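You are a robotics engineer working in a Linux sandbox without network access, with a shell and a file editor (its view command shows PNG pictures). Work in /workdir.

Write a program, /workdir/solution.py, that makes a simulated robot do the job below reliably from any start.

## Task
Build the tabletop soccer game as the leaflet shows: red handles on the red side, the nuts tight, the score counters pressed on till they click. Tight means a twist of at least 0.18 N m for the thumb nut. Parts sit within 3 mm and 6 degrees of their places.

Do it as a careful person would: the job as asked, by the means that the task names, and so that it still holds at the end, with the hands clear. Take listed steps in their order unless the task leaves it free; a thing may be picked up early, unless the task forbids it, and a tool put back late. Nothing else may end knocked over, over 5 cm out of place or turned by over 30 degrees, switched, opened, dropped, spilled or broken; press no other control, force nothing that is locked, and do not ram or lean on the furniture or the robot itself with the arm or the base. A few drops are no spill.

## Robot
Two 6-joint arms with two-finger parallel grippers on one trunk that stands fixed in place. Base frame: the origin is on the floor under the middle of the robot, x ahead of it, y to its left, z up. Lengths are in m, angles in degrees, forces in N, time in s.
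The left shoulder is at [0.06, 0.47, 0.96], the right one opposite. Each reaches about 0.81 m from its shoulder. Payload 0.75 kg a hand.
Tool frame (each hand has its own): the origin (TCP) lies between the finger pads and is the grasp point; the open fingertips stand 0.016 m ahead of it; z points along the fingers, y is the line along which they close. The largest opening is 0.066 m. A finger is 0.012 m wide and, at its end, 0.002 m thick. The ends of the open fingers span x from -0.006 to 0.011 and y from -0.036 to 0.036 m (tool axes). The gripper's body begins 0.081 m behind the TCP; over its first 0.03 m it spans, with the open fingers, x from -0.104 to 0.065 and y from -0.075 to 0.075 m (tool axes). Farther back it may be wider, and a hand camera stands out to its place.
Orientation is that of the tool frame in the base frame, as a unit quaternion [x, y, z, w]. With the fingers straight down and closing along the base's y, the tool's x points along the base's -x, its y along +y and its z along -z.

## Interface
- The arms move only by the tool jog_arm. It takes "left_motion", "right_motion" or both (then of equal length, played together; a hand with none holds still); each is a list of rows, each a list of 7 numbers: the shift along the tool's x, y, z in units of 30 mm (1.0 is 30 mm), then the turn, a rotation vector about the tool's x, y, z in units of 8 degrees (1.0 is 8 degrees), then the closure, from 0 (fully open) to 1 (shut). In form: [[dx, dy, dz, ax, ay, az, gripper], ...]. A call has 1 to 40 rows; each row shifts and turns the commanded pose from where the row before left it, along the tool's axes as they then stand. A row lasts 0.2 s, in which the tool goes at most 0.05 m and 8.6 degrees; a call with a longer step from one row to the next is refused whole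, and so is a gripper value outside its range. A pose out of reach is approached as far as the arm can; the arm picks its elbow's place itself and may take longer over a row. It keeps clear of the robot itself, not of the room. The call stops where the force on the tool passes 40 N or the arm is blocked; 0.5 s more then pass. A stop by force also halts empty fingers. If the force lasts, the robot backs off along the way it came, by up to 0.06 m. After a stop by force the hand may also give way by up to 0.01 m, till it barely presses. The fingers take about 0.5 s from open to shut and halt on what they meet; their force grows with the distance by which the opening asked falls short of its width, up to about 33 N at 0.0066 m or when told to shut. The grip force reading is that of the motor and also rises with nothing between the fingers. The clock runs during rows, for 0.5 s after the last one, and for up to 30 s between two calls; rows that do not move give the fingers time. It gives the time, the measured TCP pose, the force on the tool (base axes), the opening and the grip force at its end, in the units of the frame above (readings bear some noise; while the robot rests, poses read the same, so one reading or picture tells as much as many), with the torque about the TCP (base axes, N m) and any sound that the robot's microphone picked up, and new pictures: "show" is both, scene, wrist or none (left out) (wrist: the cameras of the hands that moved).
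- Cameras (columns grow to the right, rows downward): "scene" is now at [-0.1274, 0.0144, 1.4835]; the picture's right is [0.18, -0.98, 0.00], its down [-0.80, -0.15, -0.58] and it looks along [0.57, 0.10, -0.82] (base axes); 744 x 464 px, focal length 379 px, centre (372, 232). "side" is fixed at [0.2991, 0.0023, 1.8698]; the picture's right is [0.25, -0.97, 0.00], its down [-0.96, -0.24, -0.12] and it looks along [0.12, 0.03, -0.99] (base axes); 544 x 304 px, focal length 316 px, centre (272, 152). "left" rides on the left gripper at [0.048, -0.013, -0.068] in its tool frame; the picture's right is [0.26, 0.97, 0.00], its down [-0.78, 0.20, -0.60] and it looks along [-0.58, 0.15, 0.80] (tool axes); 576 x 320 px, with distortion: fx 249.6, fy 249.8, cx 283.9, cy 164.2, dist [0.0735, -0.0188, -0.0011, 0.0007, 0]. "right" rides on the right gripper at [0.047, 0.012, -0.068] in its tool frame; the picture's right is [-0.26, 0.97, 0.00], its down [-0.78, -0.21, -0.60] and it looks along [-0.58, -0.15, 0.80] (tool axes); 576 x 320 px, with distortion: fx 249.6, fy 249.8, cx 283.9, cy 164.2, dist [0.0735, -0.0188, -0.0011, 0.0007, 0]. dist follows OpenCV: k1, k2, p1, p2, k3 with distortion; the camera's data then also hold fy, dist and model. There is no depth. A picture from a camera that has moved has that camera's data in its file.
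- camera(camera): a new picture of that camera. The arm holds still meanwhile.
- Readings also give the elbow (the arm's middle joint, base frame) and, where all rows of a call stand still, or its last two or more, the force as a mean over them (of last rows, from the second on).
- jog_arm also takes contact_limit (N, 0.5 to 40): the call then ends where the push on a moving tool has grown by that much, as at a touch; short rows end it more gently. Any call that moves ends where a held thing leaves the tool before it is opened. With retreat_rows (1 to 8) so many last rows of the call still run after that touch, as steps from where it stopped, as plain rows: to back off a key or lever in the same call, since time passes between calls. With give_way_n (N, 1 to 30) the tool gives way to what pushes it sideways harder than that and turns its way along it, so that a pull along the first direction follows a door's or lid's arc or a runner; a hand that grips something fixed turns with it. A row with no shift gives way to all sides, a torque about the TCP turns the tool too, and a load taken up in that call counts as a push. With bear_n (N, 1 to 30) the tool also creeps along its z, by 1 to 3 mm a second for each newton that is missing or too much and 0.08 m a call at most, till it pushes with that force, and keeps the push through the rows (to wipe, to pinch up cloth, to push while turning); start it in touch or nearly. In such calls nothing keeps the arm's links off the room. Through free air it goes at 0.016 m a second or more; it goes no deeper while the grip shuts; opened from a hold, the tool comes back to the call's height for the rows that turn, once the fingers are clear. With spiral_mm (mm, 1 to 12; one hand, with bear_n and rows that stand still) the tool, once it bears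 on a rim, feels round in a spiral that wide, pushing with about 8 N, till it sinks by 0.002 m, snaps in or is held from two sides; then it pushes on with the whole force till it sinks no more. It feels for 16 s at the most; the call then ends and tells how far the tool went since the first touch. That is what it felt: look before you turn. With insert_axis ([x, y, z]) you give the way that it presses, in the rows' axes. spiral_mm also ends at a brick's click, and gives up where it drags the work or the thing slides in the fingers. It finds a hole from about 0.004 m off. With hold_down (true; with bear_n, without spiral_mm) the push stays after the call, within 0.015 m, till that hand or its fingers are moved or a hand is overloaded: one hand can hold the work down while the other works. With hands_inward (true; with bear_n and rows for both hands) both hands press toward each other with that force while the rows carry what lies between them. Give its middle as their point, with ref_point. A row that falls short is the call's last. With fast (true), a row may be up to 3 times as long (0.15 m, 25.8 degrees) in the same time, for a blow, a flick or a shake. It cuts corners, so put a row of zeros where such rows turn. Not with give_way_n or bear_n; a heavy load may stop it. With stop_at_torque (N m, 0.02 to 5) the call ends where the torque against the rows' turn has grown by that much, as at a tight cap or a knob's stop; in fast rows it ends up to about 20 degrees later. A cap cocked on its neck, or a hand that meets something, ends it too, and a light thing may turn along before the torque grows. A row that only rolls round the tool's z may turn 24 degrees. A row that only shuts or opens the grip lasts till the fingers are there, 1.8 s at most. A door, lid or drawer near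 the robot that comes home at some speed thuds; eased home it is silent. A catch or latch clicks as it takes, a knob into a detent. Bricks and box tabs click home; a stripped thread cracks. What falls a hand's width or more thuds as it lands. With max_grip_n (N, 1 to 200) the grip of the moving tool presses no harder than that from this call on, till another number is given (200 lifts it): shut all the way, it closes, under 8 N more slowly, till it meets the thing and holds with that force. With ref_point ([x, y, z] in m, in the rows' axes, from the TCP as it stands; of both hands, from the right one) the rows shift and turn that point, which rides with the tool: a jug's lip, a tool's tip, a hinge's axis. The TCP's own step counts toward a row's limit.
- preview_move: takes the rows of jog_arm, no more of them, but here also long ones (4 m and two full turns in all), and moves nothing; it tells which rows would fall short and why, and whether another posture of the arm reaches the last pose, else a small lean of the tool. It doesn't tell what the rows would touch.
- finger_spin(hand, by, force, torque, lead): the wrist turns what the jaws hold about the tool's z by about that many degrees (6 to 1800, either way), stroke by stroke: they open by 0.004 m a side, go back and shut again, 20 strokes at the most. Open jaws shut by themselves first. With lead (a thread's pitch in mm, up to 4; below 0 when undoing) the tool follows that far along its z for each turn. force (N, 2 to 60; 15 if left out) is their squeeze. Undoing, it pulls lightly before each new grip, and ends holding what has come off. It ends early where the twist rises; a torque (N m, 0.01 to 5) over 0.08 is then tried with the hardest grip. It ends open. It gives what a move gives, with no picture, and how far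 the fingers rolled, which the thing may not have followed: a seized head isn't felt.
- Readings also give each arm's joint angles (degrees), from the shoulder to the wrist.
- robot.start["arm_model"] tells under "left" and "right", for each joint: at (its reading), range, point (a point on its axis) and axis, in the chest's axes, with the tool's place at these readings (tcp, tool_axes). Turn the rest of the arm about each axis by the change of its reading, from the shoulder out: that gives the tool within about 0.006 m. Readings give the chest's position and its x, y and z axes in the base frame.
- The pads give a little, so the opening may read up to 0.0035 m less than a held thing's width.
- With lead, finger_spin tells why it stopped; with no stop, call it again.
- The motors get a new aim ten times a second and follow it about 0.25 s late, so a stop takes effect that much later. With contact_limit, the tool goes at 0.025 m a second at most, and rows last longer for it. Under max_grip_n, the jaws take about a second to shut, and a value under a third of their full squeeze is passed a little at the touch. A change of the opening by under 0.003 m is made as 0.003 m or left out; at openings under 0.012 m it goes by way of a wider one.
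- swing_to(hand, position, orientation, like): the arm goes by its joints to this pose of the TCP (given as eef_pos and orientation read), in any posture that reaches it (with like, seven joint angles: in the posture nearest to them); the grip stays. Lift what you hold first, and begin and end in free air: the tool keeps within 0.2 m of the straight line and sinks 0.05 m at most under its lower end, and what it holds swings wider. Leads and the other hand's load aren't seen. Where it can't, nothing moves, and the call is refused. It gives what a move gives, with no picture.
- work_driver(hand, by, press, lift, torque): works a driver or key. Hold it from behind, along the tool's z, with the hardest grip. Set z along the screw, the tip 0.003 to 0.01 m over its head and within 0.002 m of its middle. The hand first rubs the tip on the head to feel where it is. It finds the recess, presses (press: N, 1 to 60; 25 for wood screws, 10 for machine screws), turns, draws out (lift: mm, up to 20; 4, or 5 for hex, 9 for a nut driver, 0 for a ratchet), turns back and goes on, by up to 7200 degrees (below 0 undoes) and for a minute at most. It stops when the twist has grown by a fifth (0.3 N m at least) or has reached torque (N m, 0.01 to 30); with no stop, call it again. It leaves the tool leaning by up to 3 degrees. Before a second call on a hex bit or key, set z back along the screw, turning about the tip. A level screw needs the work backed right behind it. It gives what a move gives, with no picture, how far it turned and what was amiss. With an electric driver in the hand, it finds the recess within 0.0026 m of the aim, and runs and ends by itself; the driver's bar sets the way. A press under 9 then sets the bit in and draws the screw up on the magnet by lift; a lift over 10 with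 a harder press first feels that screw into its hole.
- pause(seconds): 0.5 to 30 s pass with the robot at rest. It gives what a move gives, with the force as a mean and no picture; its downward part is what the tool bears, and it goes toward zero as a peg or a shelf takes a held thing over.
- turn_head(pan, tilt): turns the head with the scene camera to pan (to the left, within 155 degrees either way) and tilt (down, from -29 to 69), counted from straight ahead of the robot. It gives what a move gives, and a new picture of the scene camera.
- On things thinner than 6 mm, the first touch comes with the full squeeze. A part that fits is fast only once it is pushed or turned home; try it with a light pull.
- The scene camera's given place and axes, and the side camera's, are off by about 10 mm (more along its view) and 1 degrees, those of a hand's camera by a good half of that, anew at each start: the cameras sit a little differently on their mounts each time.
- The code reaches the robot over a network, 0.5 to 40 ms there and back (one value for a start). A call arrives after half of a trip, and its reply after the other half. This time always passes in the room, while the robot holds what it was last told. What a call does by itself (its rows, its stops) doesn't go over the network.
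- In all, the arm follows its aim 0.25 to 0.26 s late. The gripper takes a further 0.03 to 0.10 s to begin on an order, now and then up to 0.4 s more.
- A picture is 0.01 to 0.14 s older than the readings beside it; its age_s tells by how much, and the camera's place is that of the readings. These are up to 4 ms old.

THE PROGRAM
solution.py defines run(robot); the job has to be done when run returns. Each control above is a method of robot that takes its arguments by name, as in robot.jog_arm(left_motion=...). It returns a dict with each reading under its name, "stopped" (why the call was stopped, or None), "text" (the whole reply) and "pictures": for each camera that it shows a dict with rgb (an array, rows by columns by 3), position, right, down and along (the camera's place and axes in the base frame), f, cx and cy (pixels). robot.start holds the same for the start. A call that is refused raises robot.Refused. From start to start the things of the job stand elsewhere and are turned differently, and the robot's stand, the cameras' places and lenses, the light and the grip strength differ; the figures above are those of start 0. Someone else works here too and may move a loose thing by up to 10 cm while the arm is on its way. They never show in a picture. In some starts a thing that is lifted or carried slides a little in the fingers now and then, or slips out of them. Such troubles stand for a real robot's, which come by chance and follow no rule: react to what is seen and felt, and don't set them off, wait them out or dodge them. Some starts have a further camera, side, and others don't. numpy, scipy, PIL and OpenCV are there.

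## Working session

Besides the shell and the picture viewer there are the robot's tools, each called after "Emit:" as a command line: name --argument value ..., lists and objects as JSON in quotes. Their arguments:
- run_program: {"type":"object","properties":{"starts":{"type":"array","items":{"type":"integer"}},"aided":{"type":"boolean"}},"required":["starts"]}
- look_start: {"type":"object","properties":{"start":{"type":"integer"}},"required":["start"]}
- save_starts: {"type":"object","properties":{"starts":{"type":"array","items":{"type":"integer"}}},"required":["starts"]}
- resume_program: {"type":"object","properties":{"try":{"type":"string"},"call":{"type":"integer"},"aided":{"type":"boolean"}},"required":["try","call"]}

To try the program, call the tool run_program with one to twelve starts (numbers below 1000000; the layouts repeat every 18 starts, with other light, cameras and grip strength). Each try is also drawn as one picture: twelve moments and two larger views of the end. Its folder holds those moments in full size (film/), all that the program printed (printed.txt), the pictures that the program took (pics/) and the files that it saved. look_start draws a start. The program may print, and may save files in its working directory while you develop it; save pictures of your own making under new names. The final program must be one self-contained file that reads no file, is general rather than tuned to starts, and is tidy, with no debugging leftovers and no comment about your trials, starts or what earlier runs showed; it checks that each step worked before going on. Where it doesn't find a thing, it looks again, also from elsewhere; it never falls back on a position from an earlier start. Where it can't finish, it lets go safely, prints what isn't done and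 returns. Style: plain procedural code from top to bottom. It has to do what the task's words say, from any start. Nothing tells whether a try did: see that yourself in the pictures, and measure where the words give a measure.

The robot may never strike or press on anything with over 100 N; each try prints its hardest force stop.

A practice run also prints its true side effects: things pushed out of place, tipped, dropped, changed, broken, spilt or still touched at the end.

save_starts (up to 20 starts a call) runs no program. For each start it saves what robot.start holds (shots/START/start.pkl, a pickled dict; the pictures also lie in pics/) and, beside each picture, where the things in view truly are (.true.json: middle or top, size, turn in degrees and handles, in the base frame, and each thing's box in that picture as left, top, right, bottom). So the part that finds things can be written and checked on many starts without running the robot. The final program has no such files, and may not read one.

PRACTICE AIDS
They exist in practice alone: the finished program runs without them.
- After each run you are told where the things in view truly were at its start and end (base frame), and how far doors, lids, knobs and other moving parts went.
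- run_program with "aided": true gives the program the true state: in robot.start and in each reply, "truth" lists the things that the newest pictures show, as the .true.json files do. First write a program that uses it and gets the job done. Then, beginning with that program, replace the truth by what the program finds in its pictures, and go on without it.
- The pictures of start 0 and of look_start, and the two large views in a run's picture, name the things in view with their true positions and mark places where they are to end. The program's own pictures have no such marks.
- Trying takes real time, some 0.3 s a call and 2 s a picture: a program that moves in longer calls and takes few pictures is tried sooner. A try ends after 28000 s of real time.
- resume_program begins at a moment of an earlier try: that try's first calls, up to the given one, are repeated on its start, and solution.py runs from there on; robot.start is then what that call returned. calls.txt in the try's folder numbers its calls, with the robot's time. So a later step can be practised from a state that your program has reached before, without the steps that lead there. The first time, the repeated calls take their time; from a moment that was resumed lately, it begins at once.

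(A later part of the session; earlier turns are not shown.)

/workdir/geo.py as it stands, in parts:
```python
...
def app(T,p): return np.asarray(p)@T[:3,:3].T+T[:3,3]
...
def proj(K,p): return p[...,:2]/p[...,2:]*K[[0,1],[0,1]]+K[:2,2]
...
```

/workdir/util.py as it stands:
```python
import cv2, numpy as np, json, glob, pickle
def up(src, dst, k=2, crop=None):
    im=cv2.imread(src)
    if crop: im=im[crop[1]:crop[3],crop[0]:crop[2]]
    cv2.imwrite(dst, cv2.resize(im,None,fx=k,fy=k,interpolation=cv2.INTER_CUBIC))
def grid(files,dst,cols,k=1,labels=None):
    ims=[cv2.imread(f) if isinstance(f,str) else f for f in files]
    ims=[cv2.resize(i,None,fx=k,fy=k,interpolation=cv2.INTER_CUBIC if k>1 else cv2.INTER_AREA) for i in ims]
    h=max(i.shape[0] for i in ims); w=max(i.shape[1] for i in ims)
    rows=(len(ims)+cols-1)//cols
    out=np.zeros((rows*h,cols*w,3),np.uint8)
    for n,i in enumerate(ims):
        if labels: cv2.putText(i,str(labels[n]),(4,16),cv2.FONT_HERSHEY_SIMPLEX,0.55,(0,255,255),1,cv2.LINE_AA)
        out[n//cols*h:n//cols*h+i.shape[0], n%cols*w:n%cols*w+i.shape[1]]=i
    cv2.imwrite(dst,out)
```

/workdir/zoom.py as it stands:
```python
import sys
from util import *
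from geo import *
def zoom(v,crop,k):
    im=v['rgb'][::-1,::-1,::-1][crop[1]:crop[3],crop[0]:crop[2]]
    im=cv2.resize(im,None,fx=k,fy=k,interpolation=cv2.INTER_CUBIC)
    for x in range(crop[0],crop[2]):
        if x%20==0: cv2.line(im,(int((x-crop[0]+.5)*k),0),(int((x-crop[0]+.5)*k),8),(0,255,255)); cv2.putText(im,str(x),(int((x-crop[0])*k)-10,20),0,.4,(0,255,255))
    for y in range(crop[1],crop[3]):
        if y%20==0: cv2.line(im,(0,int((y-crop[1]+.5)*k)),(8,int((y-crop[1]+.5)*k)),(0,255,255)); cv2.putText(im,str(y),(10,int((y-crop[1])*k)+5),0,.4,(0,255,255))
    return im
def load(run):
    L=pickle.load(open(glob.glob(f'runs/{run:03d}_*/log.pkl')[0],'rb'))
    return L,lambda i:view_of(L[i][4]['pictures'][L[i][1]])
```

View /workdir/v/a.png

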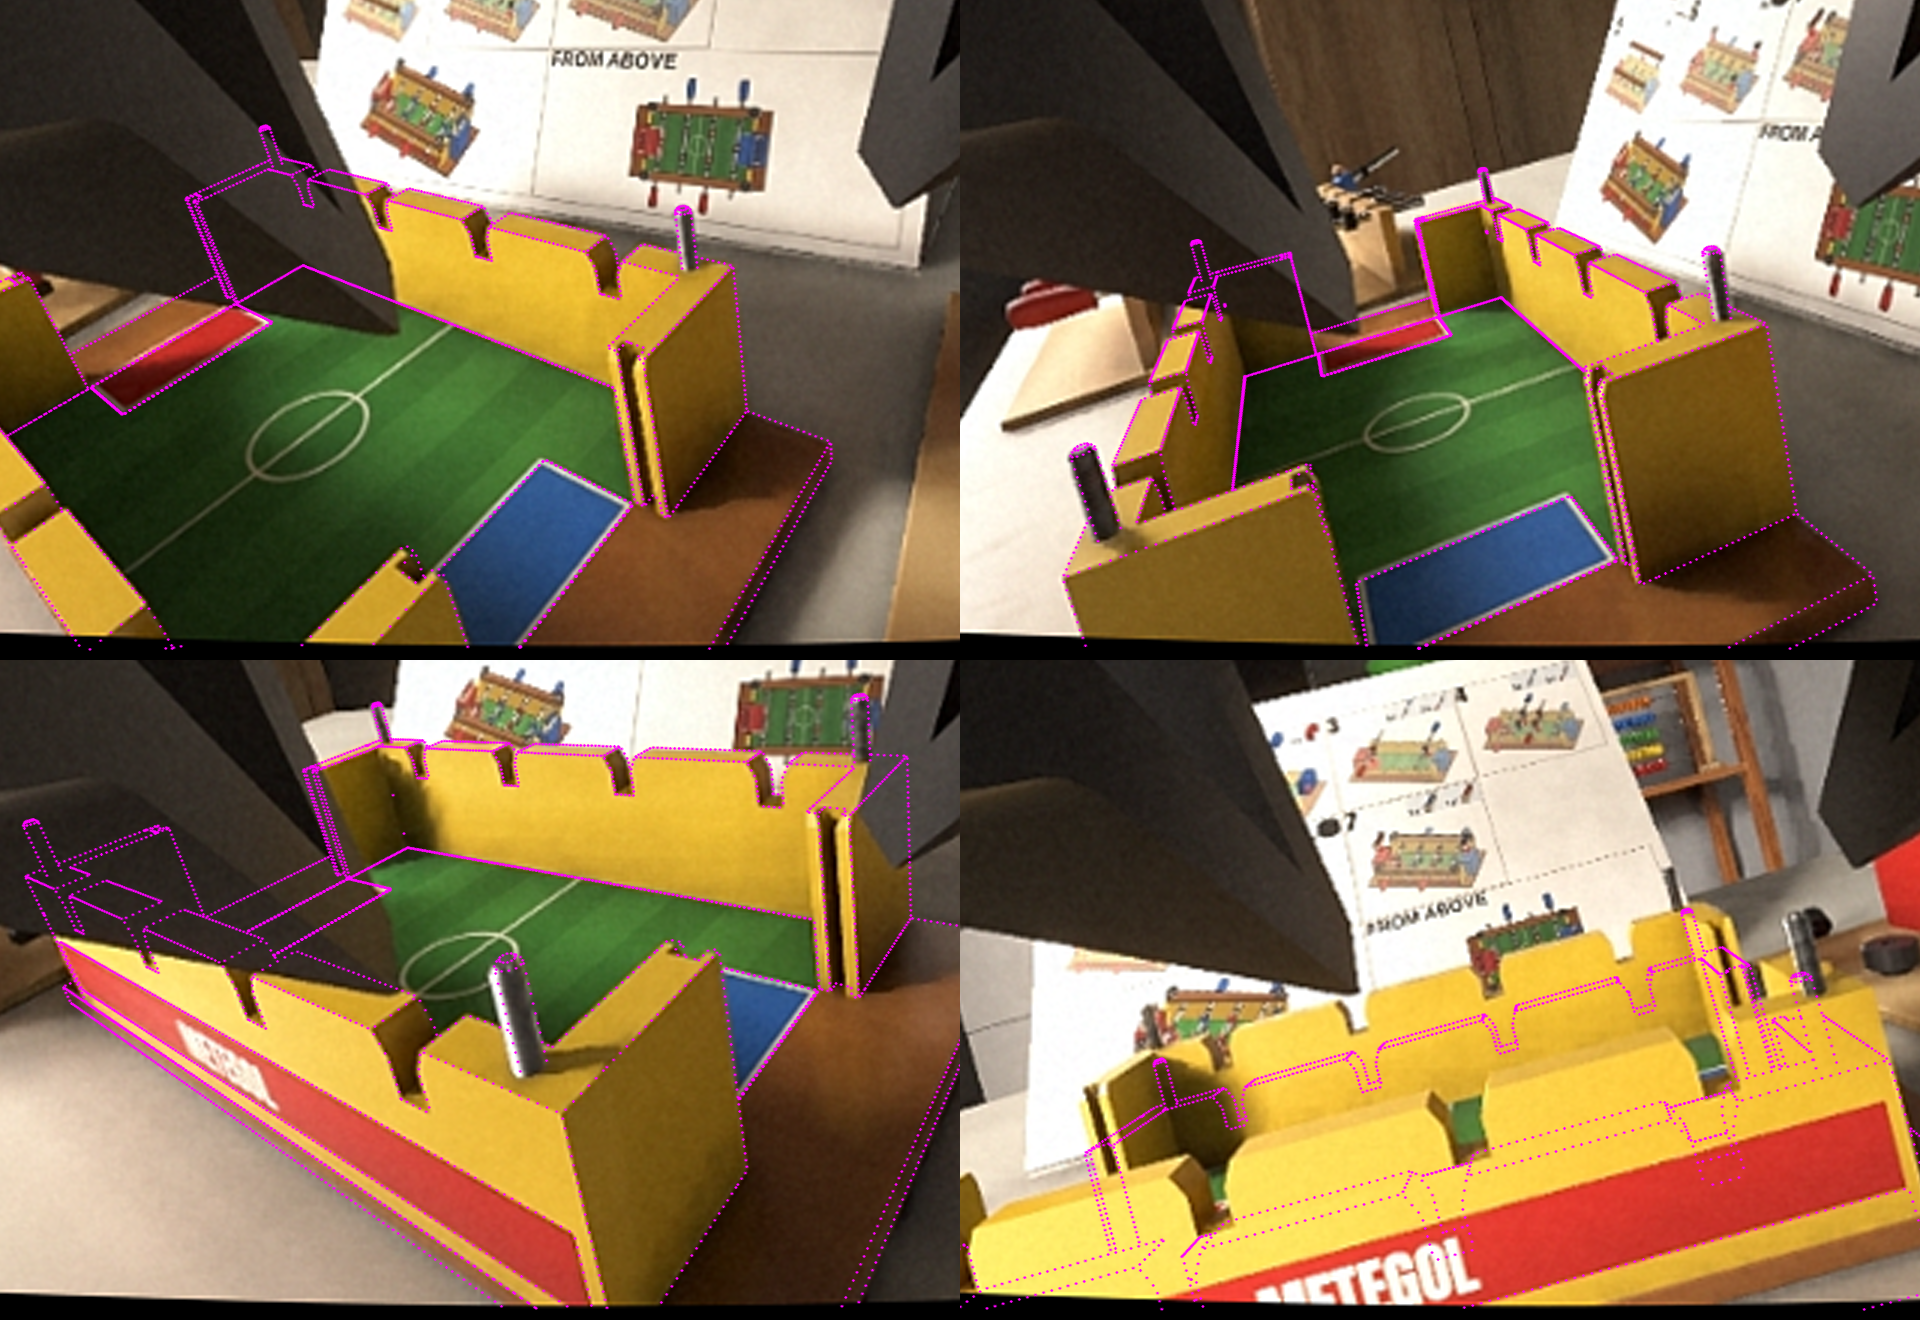

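```bash
cd /workdir; cat > probe_lib.py <<'E'
import numpy as np, pickle, time, cv2
from scipy.spatial.transform import Rotation as Rot
np.set_printoptions(precision=2,suppress=True,linewidth=200)
def pose(p=(0,0,0),R=None):
    T=np.eye(4); T[:3,3]=p
    if R is not None: T[:3,:3]=R
    return T
def rot(axis,deg):
    if isinstance(axis,str): axis=np.eye(3)['xyz'.index(axis)]
    return cv2.Rodrigues(np.asarray(axis,float)/np.linalg.norm(axis)*np.radians(deg))[0]
def inv(T): return pose(-T[:3,:3].T@T[:3,3],T[:3,:3].T)
def rvec(R): return np.degrees(Rot.from_matrix(R[:3,:3]).as_rotvec())
def tool(yaw=0,tilt=0,toward=0):
    return rot('z',toward)@rot('y',-tilt)@rot('z',yaw-toward)@np.diag([-1.,1,-1])
def read(r,h): return pose(r[h+'_eef_pos'],Rot.from_quat(r[h+'_orientation']).as_matrix())
SH={'left':np.array([.06,.47,.96]),'right':np.array([.06,-.47,.96])}
def ik(h,T):
    w=T[:3,3]-0.2*T[:3,2]-SH[h]
    az=np.degrees(np.arctan2(w[1],w[0])); d=np.linalg.norm(w)
    a,b=np.hypot(.06,.3),.3
    if d>a+b-1e-4: return None
    el=np.degrees(np.arccos(w[2]/d))
    u=el-np.degrees(np.arccos((a*a+d*d-b*b)/(2*a*d)))
    f=el+np.degrees(np.arccos((b*b+d*d-a*a)/(2*b*d)))
    M=(rot('z',az)@rot('y',f)).T@T[:3,:3]
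    return np.array([az,u-11.31,f-u+11.31,np.degrees(np.arctan2(M[1,2],M[0,2])),np.degrees(np.arccos(M[2,2])),np.degrees(np.arctan2(M[2,1],-M[2,0]))])
def fk(h,q):
    R1=rot('z',q[0])@rot('y',q[1]); R2=R1@rot('y',q[2]); R=R2@rot('z',q[3])@rot('y',q[4])@rot('z',q[5])
    return pose(SH[h]+R1@[.06,0,.3]+R2@[0,0,.3]+R@[0,0,.2],R)
def okq(q): return q is not None and q[1]<68 and 22<q[2]<170 and abs(q[3])<130 and 15<q[4]<120 and abs(q[5])<170
def rows_of(Ts,g):
    out=[]
    for A,B in zip(Ts,Ts[1:]):
        D=inv(A)@B; out.append(list(D[:3,3]/.03)+list(rvec(D)/8)+[g])
    return out
class P:
    def __init__(s,robot):
        s.robot=robot; s.r=robot.start; s.cmd={h:read(s.r,h) for h in SH}; s.log=[]; s.g={h:0 for h in SH}
    def rep(s,tag,h,quiet=False):
        r=s.r; T=s.cmd[h]; M=read(r,h)
        a,b=ik(h,M),ik(h,T)
        if not quiet: print(len(s.log),tag,h[0],'err',(M[:3,3]-T[:3,3])*1000,'dq',a-b if a is not None and b is not None else None,r['stopped'],r['clock'],r[h+'_ft_force'],r[h+'_wrist_torque'],r[h+'_opening'])
        s.log.append((tag,h,T,None,r))
    def jog(s,h,Ts,g=None,show='wrist',hold=0,quiet=False,**k):
        if g is not None: s.g[h]=g
        g=s.g[h]
        rows=rows_of(Ts,g)+[[0]*6+[g]]*hold
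        kw={h+'_motion':rows}
        if show: kw['show']=show
        s.r=s.robot.jog_arm(**kw,**k); s.cmd[h]=Ts[-1]
        s.rep('go',h,quiet)
        if s.r['stopped'] or 'short' in s.r['text']: print([l for l in s.r['text'].split('\n') if not l.startswith(('left_','right_','chest','head'))])
    def go(s,h,p,R,**k):
        q0,q1=ik(h,s.cmd[h]),ik(h,pose(p,R))
        if not okq(q1): print('unreachable',p,q1); return
        n=1
        while True:
            Ts=[fk(h,q0+(q1-q0)*i/n) for i in range(n+1)]
            a=np.array(rows_of(Ts,0))
            if np.linalg.norm(a[:,:3],axis=1).max()<1.2 and np.linalg.norm(a[:,3:6],axis=1).max()<1 and np.abs(q1-q0).max()/n<12: break
            n+=1
        s.jog(h,Ts,**k)
    def line(s,h,d,n=1,**k):
        s.jog(h,[pose(np.array(d)*i/n)@s.cmd[h] for i in range(n+1)],**k)
    def swing(s,h,p,R):
        s.r=s.robot.swing_to(hand=h,position=list(p),orientation=list(Rot.from_matrix(R).as_quat())); s.cmd[h]=pose(p,R); s.rep('swing',h)
    def viewpose(s,h,target,dist,R,ray=(-.15,0,.99)):
        d=np.array(ray); d=d/np.linalg.norm(d)
        c=np.array([.047,.012 if h=='right' else -.012,-.068])
        return pose(np.array(target)-R@(c+d*dist),R)
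    def save(s):
        pickle.dump(s.log,open('log.pkl','wb'))
def thing(r,name): return [t for t in r['truth'] if t['name']==name]
E
cat > main.py <<'E'
def run(robot):
    a=P(robot)
    a.swing('left',[0.3,0.55,1.05],tool(0))
    print(a.r['text'][-400:])
    a.swing('right',[0.3,-0.5,1.05],tool(0))
    rng=np.random.default_rng(0)
    B=thing(robot.start,'soccer game box')[0]['centre']
    for h,s in (('right',1),('left',-1)):
        n=0
        while n<16:
            tw=s*rng.uniform(0,100); R=tool(tw+rng.uniform(-110,110),rng.uniform(0,40),tw)
            T=a.viewpose(h,[B[0],B[1]-s*rng.uniform(0,.08),.77],rng.uniform(.22,.3),R,(-.05,0,1))
            q=ik(h,T)
            if not okq(q) or T[2,3]<.92 or q[4]<22: continue
            q0=ik(h,a.cmd[h])
            path=[fk(h,q0+(q-q0)*u)[:3,3] for u in np.linspace(0,1,20)]
            if min(p[2] for p in path)<.91 or max(p[0] for p in path)>.58: continue
            a.go(h,T[:3,3],R,quiet=True); n+=1
        a.go(h,[.35,-s*.4,1.05],tool(0),show=None)
    # fingers
    for h,s in (('right',1),('left',-1)):
        a.go(h,[.56,-s*.40,.93],tool(s*30,30,s*30),show=None) if s<0 else a.go(h,[.62,-.25,.93],tool(20,30,20),show=None)
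        if s<0: a.go(h,[.66,.42,.86],tool(0,25,0),show=None)
        for g in (0,.25,.5,.75,1,0):
            a.line(h,[0,0,0],g=g,hold=3)
        a.go(h,[.35,-s*.4,1.05],tool(0),show=None)
    h='right'
    a.go(h,[.42,-.1,.95],tool(45,10,45),show=None)
    for i in range(3): a.r=robot.pause(seconds=2); a.rep('pause',h)
    for d in ([0,0,-1],[0,0,1],[1,0,0],[-1,0,0],[0,1,0],[0,-1,0]):
        for i in range(8): a.line(h,np.array(d)*.003,show=None,quiet=True)
    a.go(h,[.35,-.4,1.05],tool(0),show=None)
    a.save()
E
cat probe_lib.py main.py > solution.py
```

```text
(no output)
```

Emit:
run_program --starts '[14]' --aided true

```text
start 14: the program ran to its end; ended at 180 s after 106 calls; force stops 0; side effects: none; picture: runs/006_start14/film.png
truly, at the start (base frame, m): soccer game box middle [0.445, 0.08, 0.784], turned -90.0 degrees; red keeper rod middle [0.413, 0.375, 0.787], turned -99.0 degrees; blue striker rod middle [0.43, 0.48, 0.787], turned -99.0 degrees; red striker rod middle [0.404, 0.32, 0.787], turned -99.0 degrees; blue keeper rod middle [0.421, 0.426, 0.787], turned -99.0 degrees; red goal middle [0.533, -0.221, 0.783], turned -18.0 degrees; top rail middle [0.435, -0.298, 0.762], turned 0.0 degrees; blue goal middle [0.429, -0.226, 0.783], turned 99.0 degrees; top rail middle [0.435, -0.352, 0.762], turned 0.0 degrees; red score counter middle [0.351, -0.126, 0.756], turned 101.0 degrees; thumb nut middle [0.57, -0.147, 0.755], turned -90.0 degrees; thumb nut middle [0.51, -0.147, 0.755], turned -90.0 degrees; blue score counter middle [0.291, -0.231, 0.756], turned -7.0 degrees; thumb nut middle [0.61, -0.303, 0.749], turned -121.0 degrees; thumb nut middle [0.335, -0.195, 0.755], turned -98.0 degrees; soccer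 parts board middle [0.435, -0.25, 0.748], turned -90.0 degrees
truly, at the end (base frame, m): soccer game box middle [0.445, 0.08, 0.784], turned -90.0 degrees; red keeper rod middle [0.413, 0.375, 0.787], turned -99.0 degrees; blue striker rod middle [0.43, 0.48, 0.787], turned -99.0 degrees; red striker rod middle [0.404, 0.32, 0.787], turned -99.0 degrees; blue keeper rod middle [0.421, 0.426, 0.787], turned -99.0 degrees; red goal middle [0.533, -0.221, 0.783], turned -18.0 degrees; top rail middle [0.435, -0.298, 0.762], turned 0.0 degrees; blue goal middle [0.429, -0.226, 0.783], turned 99.0 degrees; top rail middle [0.435, -0.352, 0.762], turned 0.0 degrees; red score counter middle [0.351, -0.126, 0.756], turned 101.0 degrees; thumb nut middle [0.57, -0.147, 0.755], turned -90.0 degrees; thumb nut middle [0.51, -0.147, 0.755], turned -90.0 degrees; blue score counter middle [0.291, -0.231, 0.756], turned -7.0 degrees; thumb nut middle [0.61, -0.303, 0.749], turned -121.0 degrees; thumb nut middle [0.335, -0.195, 0.755], turned -98.0 degrees; rod rack middle [0.42, 0.4, 0.772], turned -99.0 degrees
r err [-3.6 -1.6 -9.4] dq [ 0.02  0.48  0.54 -0.13  0.41  0.23] None 107.5 [-4.8, -2.8, 0.8] [-0.04, 0.18, 0.0] 0.0499
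39 go r err [-2.5 -1.4 -9. ] dq [ 0.03  0.46  0.65 -0.27 -0.11  0.32] None 109.1 [-0.4, -0.4, 1.4] [-0.07, 0.18, 0.01] 0.033
40 go r err [-2.5 -1.3 -9.2] dq [ 0.04  0.48  0.66 -0.28 -0.13  0.34] None 110.6 [-2.5, -0.8, 1.8] [-0.06, 0.07, 0.03] 0.017
41 go r err [-2.5 -1.2 -9.4] dq [ 0.05  0.5   0.67 -0.29 -0.16  0.35] None 111.9 [-1.4, -0.9, 0.4] [-0.06, 0.02, 0.01] 0.0
42 go r err [-2.7 -1.1 -9.6] dq [ 0.06  0.48  0.73 -0.26 -0.21  0.23] None 113.6 [-2.3, -0.8, 0.5] [0.01, -0.06, 0.0] 0.0658
43 go r err [ 2.5  2.3 -5.6] dq [ 0.46  1.28 -0.21 -0.23 -0.07 -0.09] None 116.3 [6.7, 2.3, 2.3] [0.01, -0.17, 0.01] 0.0658
44 go l err [-5.3 -0.8 -7.1] dq [-0.2   0.25  0.63  0.53  0.46 -0.37] None 118.4 [-6.1, 0.6, 0.3] [0.01, 0.12, -0.1] 0.0659
45 go l err [-4.3  2.1 -7.9] dq [ 0.24  0.25  0.87 -0.33 -0.16  0.63] None 120.0 [-9.1, 1.6, 0.3] [-0.1, -0.15, 0.0] 0.0659
46 go l err [-3.5  1.9 -7.6] dq [ 0.22  0.44  0.41 -0.31  0.22  0.5 ] None 121.3 [-8.6, 1.1, -0.2] [0.01, -0.13, -0.02] 0.0659
47 go l err [-3.4  1.8 -7.6] dq [ 0.17  0.47  0.36 -0.12  0.26  0.34] None 122.8 [-7.1, 0.3, 1.5] [-0.06, -0.14, 0.02] 0.0499
48 go l err [-3.3  1.8 -7.6] dq [ 0.17  0.49  0.32 -0.13  0.28  0.35] None 124.4 [-7.4, 1.0, -0.3] [-0.03, -0.15, -0.03] 0.033
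49 go l err [-3.2  1.8 -7.5] dq [0.12 0.51 0.26 0.06 0.33 0.2 ] None 125.9 [-6.9, 0.7, 0.1] [-0.01, -0.12, 0.0] 0.016
50 go l err [-3.2  0.9 -7.5] dq [ 0.18  0.5   0.28 -0.55  0.27  0.37] None 127.4 [-7.0, 0.8, 0.5] [0.04, -0.11, -0.06] 0.0
51 go l err [-3.2  0.4 -7.5] dq [ 0.16  0.58  0.1  -0.69  0.5   0.33] None 129.6 [-0.4, 0.2, -0.1] [0.05, 0.0, 0.0] 0.0659
52 go l err [ 5.2  0.5 -8.5] dq [ 0.26  1.74 -0.13  0.1  -0.53  0.25] None 132.3 [5.2, -0.3, 1.6] [0.04, -0.14, -0.01] 0.0659
53 go r err [-2.6 -5.1 -6.9] dq [-0.17  0.16  0.92 -0.04  0.38  0.19] None 135.0 [-6.4, -6.5, -1.7] [-0.15, 0.14, -0.02] 0.0658
54 pause r err [-2.1 -3.  -6.2] dq [-0.07  0.4   0.4   0.01  0.5   0.24] None 137.5 [-4.9, -5.4, -1.9] [-0.04, 0.06, -0.02] 0.0658
55 pause r err [-1.9 -2.5 -6. ] dq [-0.02  0.42  0.34 -0.05  0.44  0.3 ] None 140.0 [-3.6, -4.8, -0.4] [-0.04, 0.05, -0.03] 0.0658
56 pause r err [-1.6 -2.  -6. ] dq [-0.01  0.54  0.14 -0.04  0.52  0.2 ] None 142.5 [-2.6, -3.4, 0.3] [-0.03, 0.01, 0.01] 0.0658
105 go r err [ 2.9  2.4 -5.6] dq [ 0.36  1.48 -0.41 -0.06  0.13 -0.1 ] None 179.7 [5.8, 0.9, 2.0] [0.0, -0.2, 0.0] 0.0658
```

```bash
cd /workdir; head -12 runs/006_start14/printed.txt | cut -c1-220; python3 -c "
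from zoom import *
import probe_lib as pl
L,V=load(6)
for i in range(56,105):
    tag,h,T,_,r=L[i]; M=pl.read(r,h)
    print(i,(T[:3,3]-L[56][2][:3,3])*1000,(M[:3,3]-T[:3,3])*1000,pl.ik(h,M)-pl.ik(h,T),r[h+'_ft_force']) if i<90 else 0
im=lambda i:L[i][4]['pictures'][L[i][1]]['rgb'][:,:,::-1].copy()
s=[37,39,41,46,48,50]
grid([im(i) for i in s],'v/a.png',2,1.5,labels=s)
"
```

```text
0 swing l err [ 1.9  0.3 -5.3] dq [-0.04  1.31 -0.09 -0.04  0.13  0.07] None 2.1 [4.0, 1.8, 2.1] [-0.02, 0.18, 0.01] 0.0659
ight_orientation: [0.0, 1.0, -0.003, -0.004]
right_ft_force: [-0.2, 0.0, -0.5]
right_wrist_torque: [-0.02, 0.02, 0.0]
right_opening: 0.0659
right_grasp_force: 0.1
right_joint angles: [49.5, 2.2, 0.0, 82.7, 0.2, 95.8, 49.4]
right_elbow: [0.1059, -0.4159, 1.2572]
chest position: [0.0002, -0.0001, 0.96]
chest axes: [[1.0, 0.0001, 0.0], [-0.0001, 1.0, 0.0], [0.0, 0.0, 1.0]]
head pan, tilt: [0.1, 58.8]
1 swing r err [ 2.   0.3 -4.5] dq [ 0.06  1.19 -0.11  0.09  0.08  0.05] None 3.9 [4.8, 0.1, 3.5] [0.01, 0.16, -0.02] 0.0659
56 [0. 0. 0.] [-1.6 -2.  -6. ] [-0.01  0.54  0.14 -0.04  0.52  0.2 ] [-2.6, -3.4, 0.3]
57 [ 0.  0. -3.] [-1.1 -1.2 -3.1] [-0.02  0.34 -0.04  0.04  0.5   0.17] [0.7, 0.4, 2.3]
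58 [ 0.  0. -6.] [-0.4 -0.6 -1.4] [ 0.01  0.31 -0.3  -0.06  0.57  0.18] [2.4, 1.2, 2.6]
59 [ 0.  0. -9.] [-0.4 -0.3 -1.2] [ 0.03  0.34 -0.4  -0.06  0.64  0.21] [1.6, 1.5, 2.9]
60 [  0.   0. -12.] [ 0.  -0.3 -1.9] [-0.    0.43 -0.41 -0.06  0.56  0.17] [1.5, 1.1, 4.3]
61 [  0.   0. -15.] [-0.3 -0.3 -1.8] [ 0.02  0.39 -0.35 -0.06  0.55  0.2 ] [1.0, 2.1, 3.1]
62 [  0.   0. -18.] [-0.6 -0.8 -2.1] [ 0.01  0.29 -0.13 -0.06  0.43  0.19] [2.0, 2.0, 3.6]
63 [  0.   0. -21.] [-0.7 -0.7 -1.6] [ 0.02  0.27 -0.19 -0.06  0.51  0.2 ] [2.5, 1.7, 3.4]
64 [  0.   0. -24.] [-0.7 -0.5 -1.3] [ 0.04  0.28 -0.27 -0.07  0.58  0.22] [2.0, 1.6, 2.7]
65 [  0.   0. -21.] [-0.8 -0.7 -4.9] [ 0.03  0.42  0.2  -0.07 -0.04  0.21] [-1.1, -1.5, 0.7]
66 [  0.   0. -18.] [-1.9 -1.6 -8.1] [ 0.02  0.61  0.47  0.02 -0.02  0.22] [-4.1, -5.0, -0.6]
67 [  0.   0. -15.] [ -2.5  -2.1 -10. ] [0.02 0.78 0.52 0.05 0.12 0.21] [-6.6, -5.8, -2.8]
68 [  0.   0. -12.] [ -2.8  -2.7 -12. ] [0.   0.91 0.67 0.04 0.09 0.19] [-5.0, -5.0, -1.6]
69 [ 0.  0. -9.] [ -2.8  -2.6 -13.5] [0.01 1.15 0.54 0.02 0.24 0.21] [-5.3, -4.3, -2.7]
70 [ 0.  0. -6.] [ -3.   -2.8 -14.8] [ 0.01  1.14  0.81  0.02 -0.02  0.21] [-4.2, -4.7, -2.8]
71 [ 0.  0. -3.] [ -2.7  -2.7 -15.1] [ 0.02  1.29  0.6  -0.04  0.18  0.24] [-4.2, -4.9, -2.5]
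72 [0. 0. 0.] [ -2.7  -2.5 -16.3] [0.02 1.43 0.6  0.01 0.15 0.22] [-2.9, -3.6, -2.6]
73 [3. 0. 0.] [ -4.3  -1.2 -13. ] [ 0.27  0.99  0.7  -0.07  0.13  0.39] [-4.8, -5.4, -2.1]
74 [6. 0. 0.] [-3.6 -2.  -9.9] [ 0.18  0.51  0.93 -0.14 -0.08  0.31] [-6.2, -5.9, -2.1]
75 [9. 0. 0.] [-3.4 -1.9 -6.4] [ 0.16  0.23  0.75 -0.12  0.12  0.25] [-7.4, -7.5, -2.4]
76 [12.  0.  0.] [-3.5 -2.  -7.2] [ 0.19  0.33  0.71 -0.2   0.21  0.33] [-6.9, -6.6, -2.6]
77 [15.  0.  0.] [-3.3 -2.2 -7. ] [ 0.16  0.32  0.69 -0.21  0.24  0.41] [-7.8, -6.2, -1.5]
78 [18.  0.  0.] [-3.5 -1.8 -7.6] [ 0.2   0.36  0.72 -0.21  0.16  0.35] [-7.2, -7.2, -2.4]
79 [21.  0.  0.] [-3.2 -1.8 -6.8] [ 0.18  0.38  0.55 -0.21  0.33  0.32] [-7.9, -7.1, -1.9]
80 [24.  0.  0.] [-2.8 -1.2 -7.6] [ 0.2   0.55  0.4  -0.22  0.3   0.34] [-7.6, -6.2, -1.9]
81 [21.  0.  0.] [ 0.3 -1.2 -7.6] [-0.05  1.04 -0.42 -0.18  0.63  0.09] [1.3, 0.7, 1.1]
82 [18.  0.  0.] [  0.5  -0.6 -10.8] [-0.06  1.44 -0.48 -0.08  0.51  0.06] [5.1, 4.2, 2.3]
83 [15.  0.  0.] [  0.3  -0.5 -14.2] [-0.06  1.89 -0.62 -0.    0.66  0.04] [6.5, 5.3, 2.1]
84 [12.  0.  0.] [ -0.2  -1.5 -19.1] [-0.16  2.36 -0.51  0.17  0.76  0.04] [6.5, 6.2, 0.7]
85 [9. 0. 0.] [ -0.9  -0.7 -21.9] [-0.02  2.6  -0.37  0.1   0.52  0.2 ] [8.9, 8.7, -0.4]
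86 [6. 0. 0.] [ -1.   -0.9 -21.8] [-0.03  2.55 -0.29  0.11  0.49  0.18] [8.0, 6.4, 0.8]
87 [3. 0. 0.] [ -0.8  -1.  -21.2] [-0.07  2.54 -0.36  0.14  0.58 -0.01] [8.1, 8.7, 0.3]
88 [0. 0. 0.] [ -1.1  -1.3 -20.8] [-0.07  2.44 -0.25  0.16  0.57 -0.02] [7.6, 6.7, 0.4]
89 [0. 3. 0.] [ -2.8  -2.9 -20.6] [-0.06  1.94  0.52  0.17  0.29 -0.01] [0.0, 0.4, -2.5]
```

View /workdir/v/a.png

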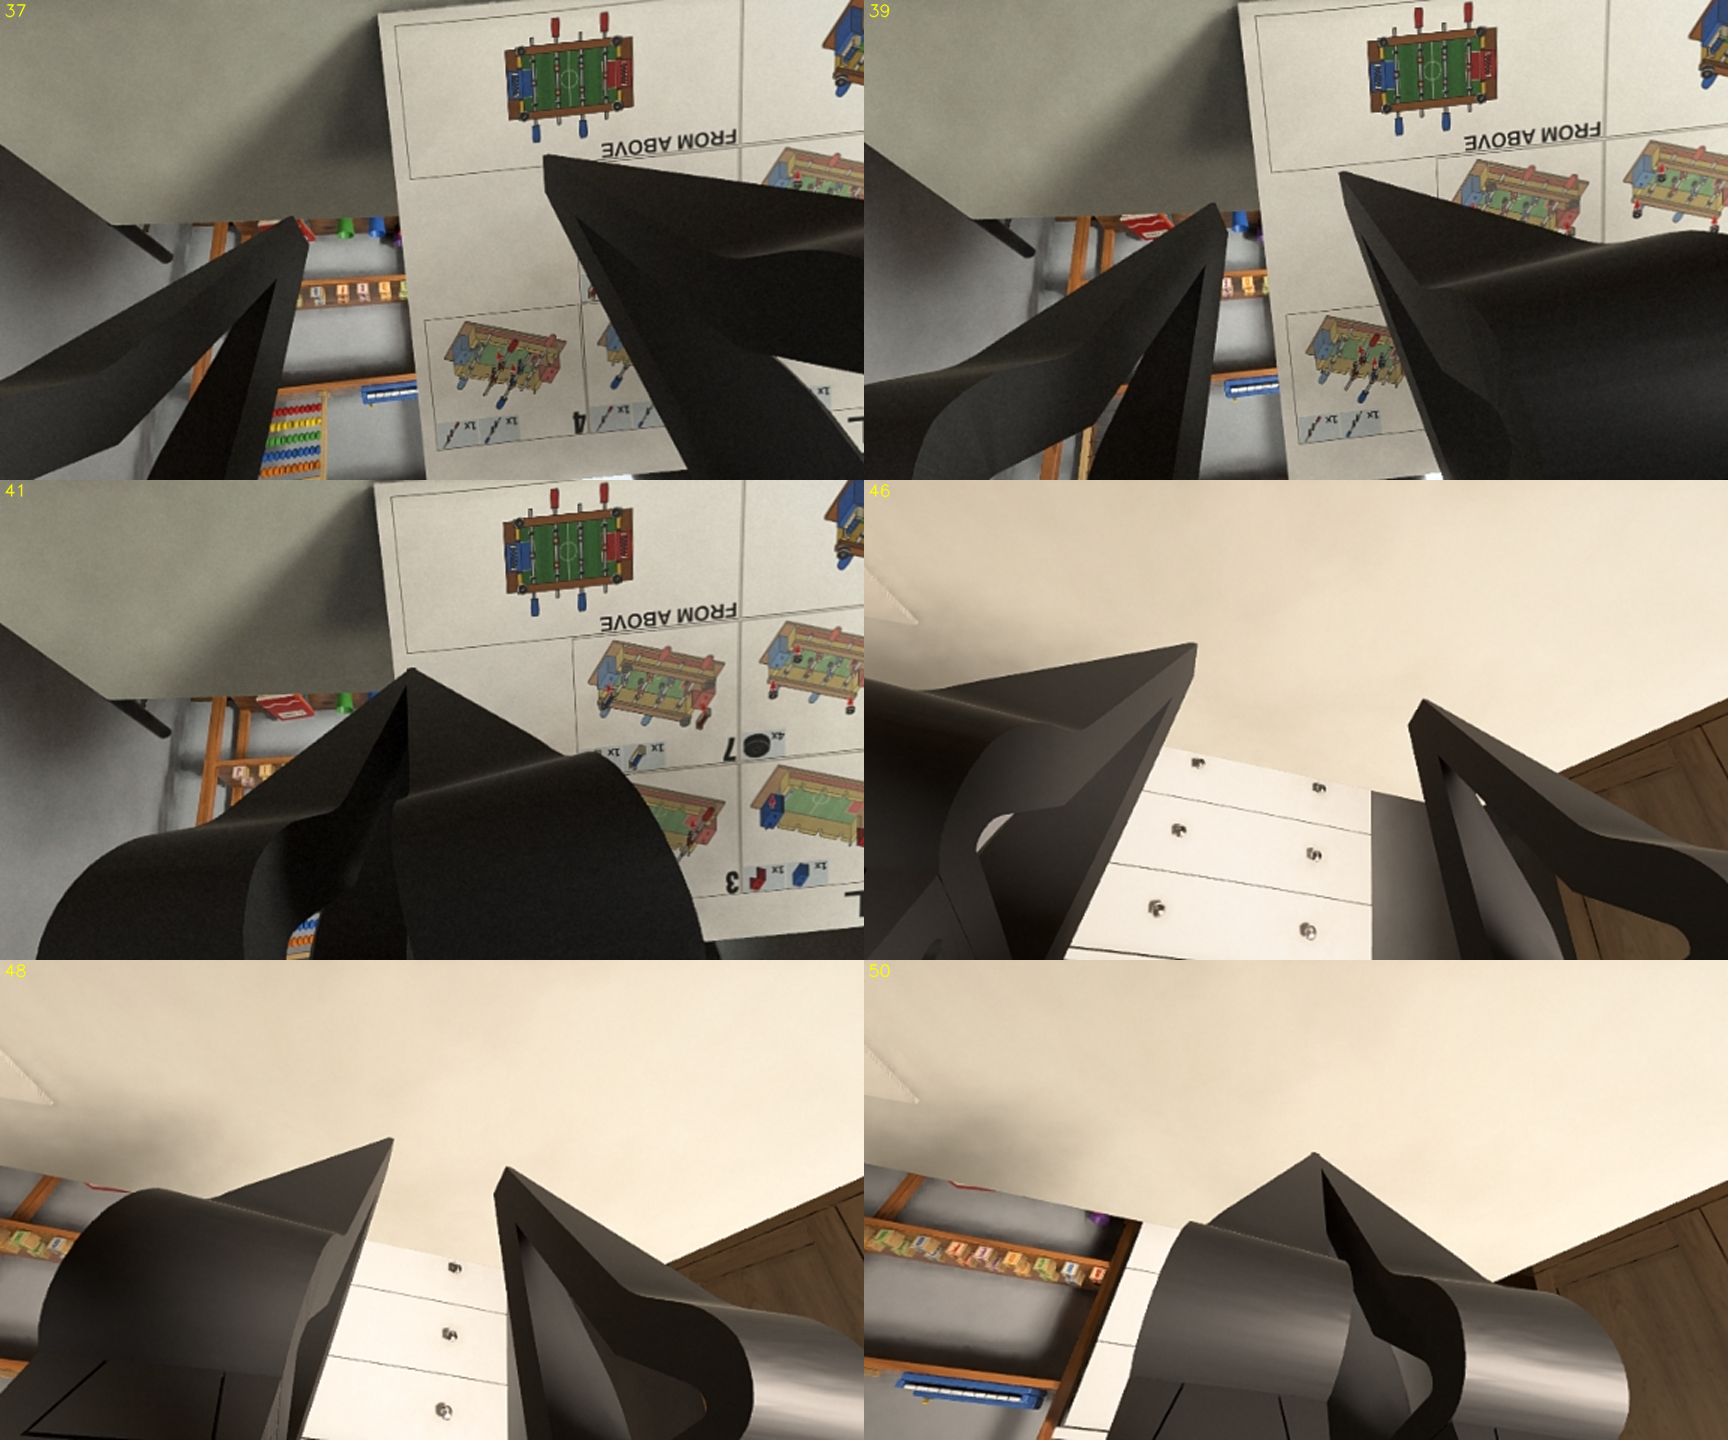

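```bash
cd /workdir; cat > dyn.py <<'E'
from zoom import *
import probe_lib as pl
def jac(h,q):
    T=pl.fk(h,q); J=np.zeros((6,6))
    for i in range(6):
        d=q.copy(); d[i]+=1e-3; U=pl.fk(h,d)
        J[:3,i]=(U[:3,3]-T[:3,3])/np.radians(1e-3); J[3:,i]=pl.rvec(U[:3,:3]@T[:3,:3].T)/1e-3
    return J
def joints(r,h):
    q=np.array(r[h+'_joint angles'])[[0,1,3,4,5,6]]
    return q*([1]*6 if h=='right' else [-1,1,1,-1,1,-1])
if __name__=='__main__':
    import matplotlib
E
python3 -c "import matplotlib" ; python3 - <<'E'
import sys; sys.path.insert(0,'/workdir')
import os; os.chdir('/workdir')
from dyn import *
L,V=load(6)
for hh in ('right','left'):
    D=[];TAU=[];Q=[];DIR=[];prev=None
    for tag,h,T,_,r in L:
        if h!=hh: continue
        q=joints(r,h); qc=pl.ik(h,T)
        tau=jac(h,q).T@np.r_[r[h+'_ft_force'],r[h+'_wrist_torque']]
        D.append(q-qc);TAU.append(tau);Q.append(q);DIR.append(qc-prev if prev is not None else 0*q); prev=qc
    D,TAU,Q,DIR=map(np.array,(D,TAU,Q,DIR))
    for j in range(6):
        A=np.c_[TAU[:,j],np.ones(len(D))]
        x=np.linalg.lstsq(A,D[:,j],rcond=None)[0]
        big=np.abs(DIR[:,j])>5
        p=big&(DIR[:,j]>0); m=big&(DIR[:,j]<0)
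        print(hh,j,'kp',np.round(1/np.radians(x[0]),1),'off',x[1].round(2),'res',(D[:,j]-A@x).std().round(2),'| +:',D[p,j].mean().round(2),D[p,j].std().round(2),TAU[p,j].mean().round(2),TAU[p,j].std().round(2),' -:',D[m,j].mean().round(2),D[m,j].std().round(2),TAU[m,j].mean().round(2),TAU[m,j].std().round(2))
    if hh=='right':
        for i in range(1,17): print(Q[i].round(),D[i],DIR[i].round(),TAU[i])
E
```

```text
right 0 kp 353.1 off 0.04 res 0.13 | +: -0.14 0.07 -0.04 0.54  -: 0.23 0.18 0.28 0.55
right 1 kp -418.8 off 1.2 res 0.86 | +: 0.23 0.12 0.95 0.64  -: 2.06 0.48 0.05 0.31
right 2 kp 261.5 off 0.08 res 0.27 | +: -0.28 0.17 -2.15 0.28  -: 1.02 0.35 2.73 0.38
right 3 kp 171.9 off -0.02 res 0.2 | +: -0.34 0.17 -0.03 0.15  -: 0.19 0.35 0.01 0.14
right 4 kp -469.9 off 0.35 res 0.28 | +: -0.17 0.24 0.81 1.51  -: 0.45 0.36 -0.23 1.61
right 5 kp 120.7 off 0.09 res 0.17 | +: -0.2 0.22 -0.01 0.03  -: 0.09 0.17 -0.0 0.03
[ 40.  32.  65.  24.  68. -80.] [-0.03 -0.03  1.84 -0.33 -0.32 -0.04] [ 47.  54. -51.  24. -20. -73.] [ 1.13  0.47  2.47 -0.1   2.07 -0.02]
[38. 31. 81. 31. 49. 49.] [ 0.2   2.63 -0.06 -0.17  0.14 -0.49] [ -2.  -3.  18.   7. -19. 130.] [-0.85  0.57 -2.27  0.11 -1.76 -0.04]
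[ 66.  30.  73. -26.  66. 154.] [-0.21  0.24  1.23  0.49 -0.72 -0.18] [ 28.   2.  -9. -57.  18. 104.] [-0.71  0.68  2.57  0.29  1.7   0.02]
[ 66.  18. 104. -37.  30. -54.] [ 0.08  2.33 -0.23 -0.16  0.52  0.31] [  -0.  -14.   32.  -11.  -38. -208.] [ 0.79  0.59 -1.73 -0.14 -1.01 -0.02]
[ 58.  19.  96. -27.  36.  48.] [ 0.08  0.22  0.94 -0.2  -0.2  -0.23] [ -8.   3.  -9.  10.   7. 102.] [-0.47  0.85  2.47  0.13  1.19 -0.05]
[49. 35. 65.  4. 58. 30.] [ 0.14  0.35  1.15 -0.25 -0.39  0.03] [ -9.  15. -31.  31.  22. -18.] [ 0.28  0.89  3.05 -0.05  2.1  -0.02]
[42. 47. 39. 18. 78. 12.] [ 0.34  0.2   1.38 -0.69 -0.45  0.22] [ -7.  12. -27.  15.  21. -18.] [ 0.8   1.94  3.3  -0.14  2.72  0.03]
[41. 37. 73. 28. 47.  5.] [ 0.17  2.78 -0.29 -0.41  0.32  0.27] [ -1. -13.  36.  10. -32.  -7.] [-0.6  -0.23 -2.69  0.22 -1.85 -0.01]
[  52.   32.   70.    4.   64. -106.] [-0.09  2.75  0.63  0.11  0.01  0.28] [  11.   -5.   -4.  -25.   17. -111.] [0.08 2.21 1.56 0.   0.26 0.03]
[ 56.  16. 105. -22.  24.   5.] [ 0.04  2.13 -0.08 -0.32  0.55  0.24] [  4. -15.  35. -26. -40. 110.] [ 0.17  0.24 -1.85 -0.07 -0.91  0.03]
[ 46.  38.  57.  11.  68. -32.] [ 0.16  0.3   1.04 -0.52 -0.09  0.26] [-11.  24. -49.  33.  45. -37.] [ 0.35  1.56  3.24 -0.2   2.23 -0.02]
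[ 47.  24.  87.  25.  39. -88.] [-0.24  2.41 -0.12 -0.2   0.47 -0.06] [  2. -16.  32.  14. -29. -56.] [-0.69  0.33 -1.96  0.1  -1.3   0.01]
[26. 32. 76. 41. 64. -8.] [ 0.25  0.21  0.87 -0.44 -0.05 -0.17] [-21.  10. -12.  16.  25.  80.] [ 1.39 -0.11  2.09 -0.23  1.68 -0.03]
[47. 21. 98.  1. 32. 58.] [-0.2   2.38 -0.57  0.69  0.96 -0.52] [ 21. -14.  23. -41. -33.  66.] [-0.27  0.19 -2.2   0.   -1.27  0.04]
[53. 21. 90.  1. 32. 11.] [-0.09  0.55  0.67 -0.13  0.11  0.06] [  5.   2.  -9.   1.   1. -47.] [-0.11  0.73  2.38 -0.07  1.18 -0.04]
[48. 24. 84.  9. 45. 86.] [ 0.18  0.42  0.65 -0.17  0.01 -0.33] [-5.  3. -6.  8. 13. 75.] [ 0.16  0.91  2.55 -0.15  1.37 -0.05]
left 0 kp 243.7 off 0.08 res 0.22 | +: -0.2 0.09 -0.12 0.19  -: 0.28 0.13 0.08 0.28
left 1 kp -49.0 off 1.5 res 0.68 | +: 0.31 0.16 0.59 0.48  -: 2.08 0.29 -0.03 0.12
left 2 kp 323.7 off 0.19 res 0.33 | +: -0.23 0.18 -1.93 0.19  -: 0.78 0.39 2.14 0.56
left 3 kp -57.8 off -0.09 res 0.38 | +: -0.49 0.29 0.01 0.07  -: 0.31 0.25 -0.09 0.18
left 4 kp -17981.4 off 0.06 res 0.35 | +: -0.35 0.31 0.57 1.2  -: 0.17 0.24 -0.49 1.16
left 5 kp -16.4 off 0.25 res 0.39 | +: -0.35 0.19 0.02 0.05  -: 0.52 0.2 0.0 0.03Traceback (most recent call last):
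  File "<string>", line 1, in <module>
    import matplotlib
ModuleNotFoundError: No module named 'matplotlib'
```

```bash
cd /workdir; cat > f1.py <<'E'
from zoom import *
import probe_lib as pl
from scipy.optimize import least_squares
L,V=load(6)
data=[]
for i in [37,38,39,40,41,46,47,48,49,50]:
    h=L[i][1]; r=L[i][4]; v=V(i); G=inv(pl.read(r,h))@v['T']
    g=cv2.GaussianBlur(v['f'].mean(2),(0,0),.5)
    m=(cv2.resize(g,None,fx=4,fy=4,interpolation=cv2.INTER_CUBIC)<(105 if h=='right' else 165)).astype(np.uint8)
    c=np.vstack([x[:,0] for x in cv2.findContours(m,cv2.RETR_EXTERNAL,cv2.CHAIN_APPROX_NONE)[0] if len(x)>900])[::3]
    c=(c+.5)/4-.5
    data.append((h,r[h+'_opening'],G,v,c)); print(i,G[:3,3]*1000,r[h+'_opening'])
names=dict(x0=-6,x1=6,t0=2,X0=-8,X1=17,T=10,Tf=10)
def wedge(P,w,s):
    v=[[P['x0'],0,16],[P['x1'],0,16],[P['x0'],P['t0'],16],[P['x1'],P['t0'],16],[P['X0'],0,-20],[P['X1'],0,-20],[P['X0'],P['T'],-20],[P['X1'],P['T'],-20]]
    return (np.array(v,float)/1000+[0,w/2,0])*[1,s,1]
def sdist(poly,p):
    H=cv2.convexHull(poly.astype(np.float32),returnPoints=False).ravel(); a=poly[H]; b=np.roll(a,-1,0)
    n=np.c_[b[:,1]-a[:,1],a[:,0]-b[:,0]]; n/=np.linalg.norm(n,axis=1)[:,None]
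    return ((p[:,None]-a)*n).sum(2).max(1)
def polys(x,d):
    P=dict(zip(names,x[12:])); h,w,G,v,c=d
    y=x[:6] if h=='right' else x[6:12]
    G0=[q[2] for q in data if q[0]==h][0]
    C=inv(pose(G0[:3,3]+y[:3]/1000,cv2.Rodrigues(np.radians(y[3:]))[0]@G0[:3,:3]))
    return [proj(v['K'],app(C,wedge(P,w,s))) for s in (1,-1)]
x=np.r_[np.zeros(12),list(names.values())]
# coarse: tips
def tips(d):
    c=d[4]; w=d[1]
    ps=polys(x,d); out=[]
    for p in ps:
        k=np.linalg.norm(c-p[1],axis=1)<32
        out.append(c[k][c[k][:,1].argmin()])
    return out
tp=[tips(d) for d in data]
def f0(y):
    z=np.r_[y[:3],0,0,0,y[3:],0,0,0,x[12:]]
    return np.concatenate([polys(z,d)[k][1]-t[k] for d,t in zip(data,tp) for k in (0,1) if d[1]>.03])
y=least_squares(f0,np.zeros(6),loss='soft_l1').x; print(y,np.abs(f0(y)).round(1))
x[:3]=y[:3];x[6:9]=y[3:]
for thr in (12,8,4,2,1.5):
    sel=[]
    for d in data:
        ps=polys(x,d); o=[]
        for k,p in enumerate(ps):
            c=d[4]; o.append(c[(np.abs(sdist(p,c))<thr)&(np.linalg.norm(c-p[1],axis=1)<(85 if thr<5 else 45))&(sdist(ps[1-k],c)>3)])
        sel.append(o)
    def f(x): return np.concatenate([sdist(p,c) for d,o in zip(data,sel) for p,c in zip(polys(x,d),o)]+[x[3:6]*2,x[9:12]*2,x[:3]*.1,x[6:9]*.1,[(x[12]+x[13])*10]])
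    x=least_squares(f,x,loss='soft_l1',f_scale=.5,diff_step=None).x
    print(x[:12],dict(zip(names,x[12:].round(2).tolist())),f(x).std(),len(f(x)))
ims=[]
for k in (0,2,5,7):
    d=data[k]; im=cv2.resize(d[3]['rgb'][:,:,::-1],None,fx=3,fy=3,interpolation=cv2.INTER_CUBIC)
    im=(255*(im/255)**.6).astype(np.uint8)
    for p in polys(x,d):
        p=((p+.5)*3-.5).round().astype(int)
        for a,b in [(0,1),(2,3),(0,2),(1,3),(0,4),(1,5),(2,6),(3,7),(4,5),(5,7),(6,7),(4,6)]: cv2.line(im,tuple(p[a]),tuple(p[b]),(255,0,255),1,cv2.LINE_AA)
    ims.append(im[250:850,400:1350].copy())
grid(ims,'v/a.png',2)
E
python3 f1.py
```

```text
37 [ 47.55  12.23 -67.66] 0.0659
38 [ 47.85  12.17 -67.86] 0.0499
39 [ 47.59  12.32 -67.82] 0.033
40 [ 47.71  12.26 -67.88] 0.017
41 [ 47.71  12.26 -67.88] 0.0
46 [ 43.14 -11.41 -63.53] 0.0659
47 [ 43.13 -11.4  -63.55] 0.0499
48 [ 43.04 -11.5  -63.51] 0.033
49 [ 43.08 -11.4  -63.44] 0.016
50 [ 42.97 -11.8  -63.5 ] 0.0Traceback (most recent call last):
  File "/workdir/f1.py", line 36, in <module>
    tp=[tips(d) for d in data]
        ~~~~^^^
  File "/workdir/f1.py", line 34, in tips
    out.append(c[k][c[k][:,1].argmin()])
                    ~~~~~~~~~~~~~~~~^^
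ValueError: attempt to get argmin of an empty sequence
```

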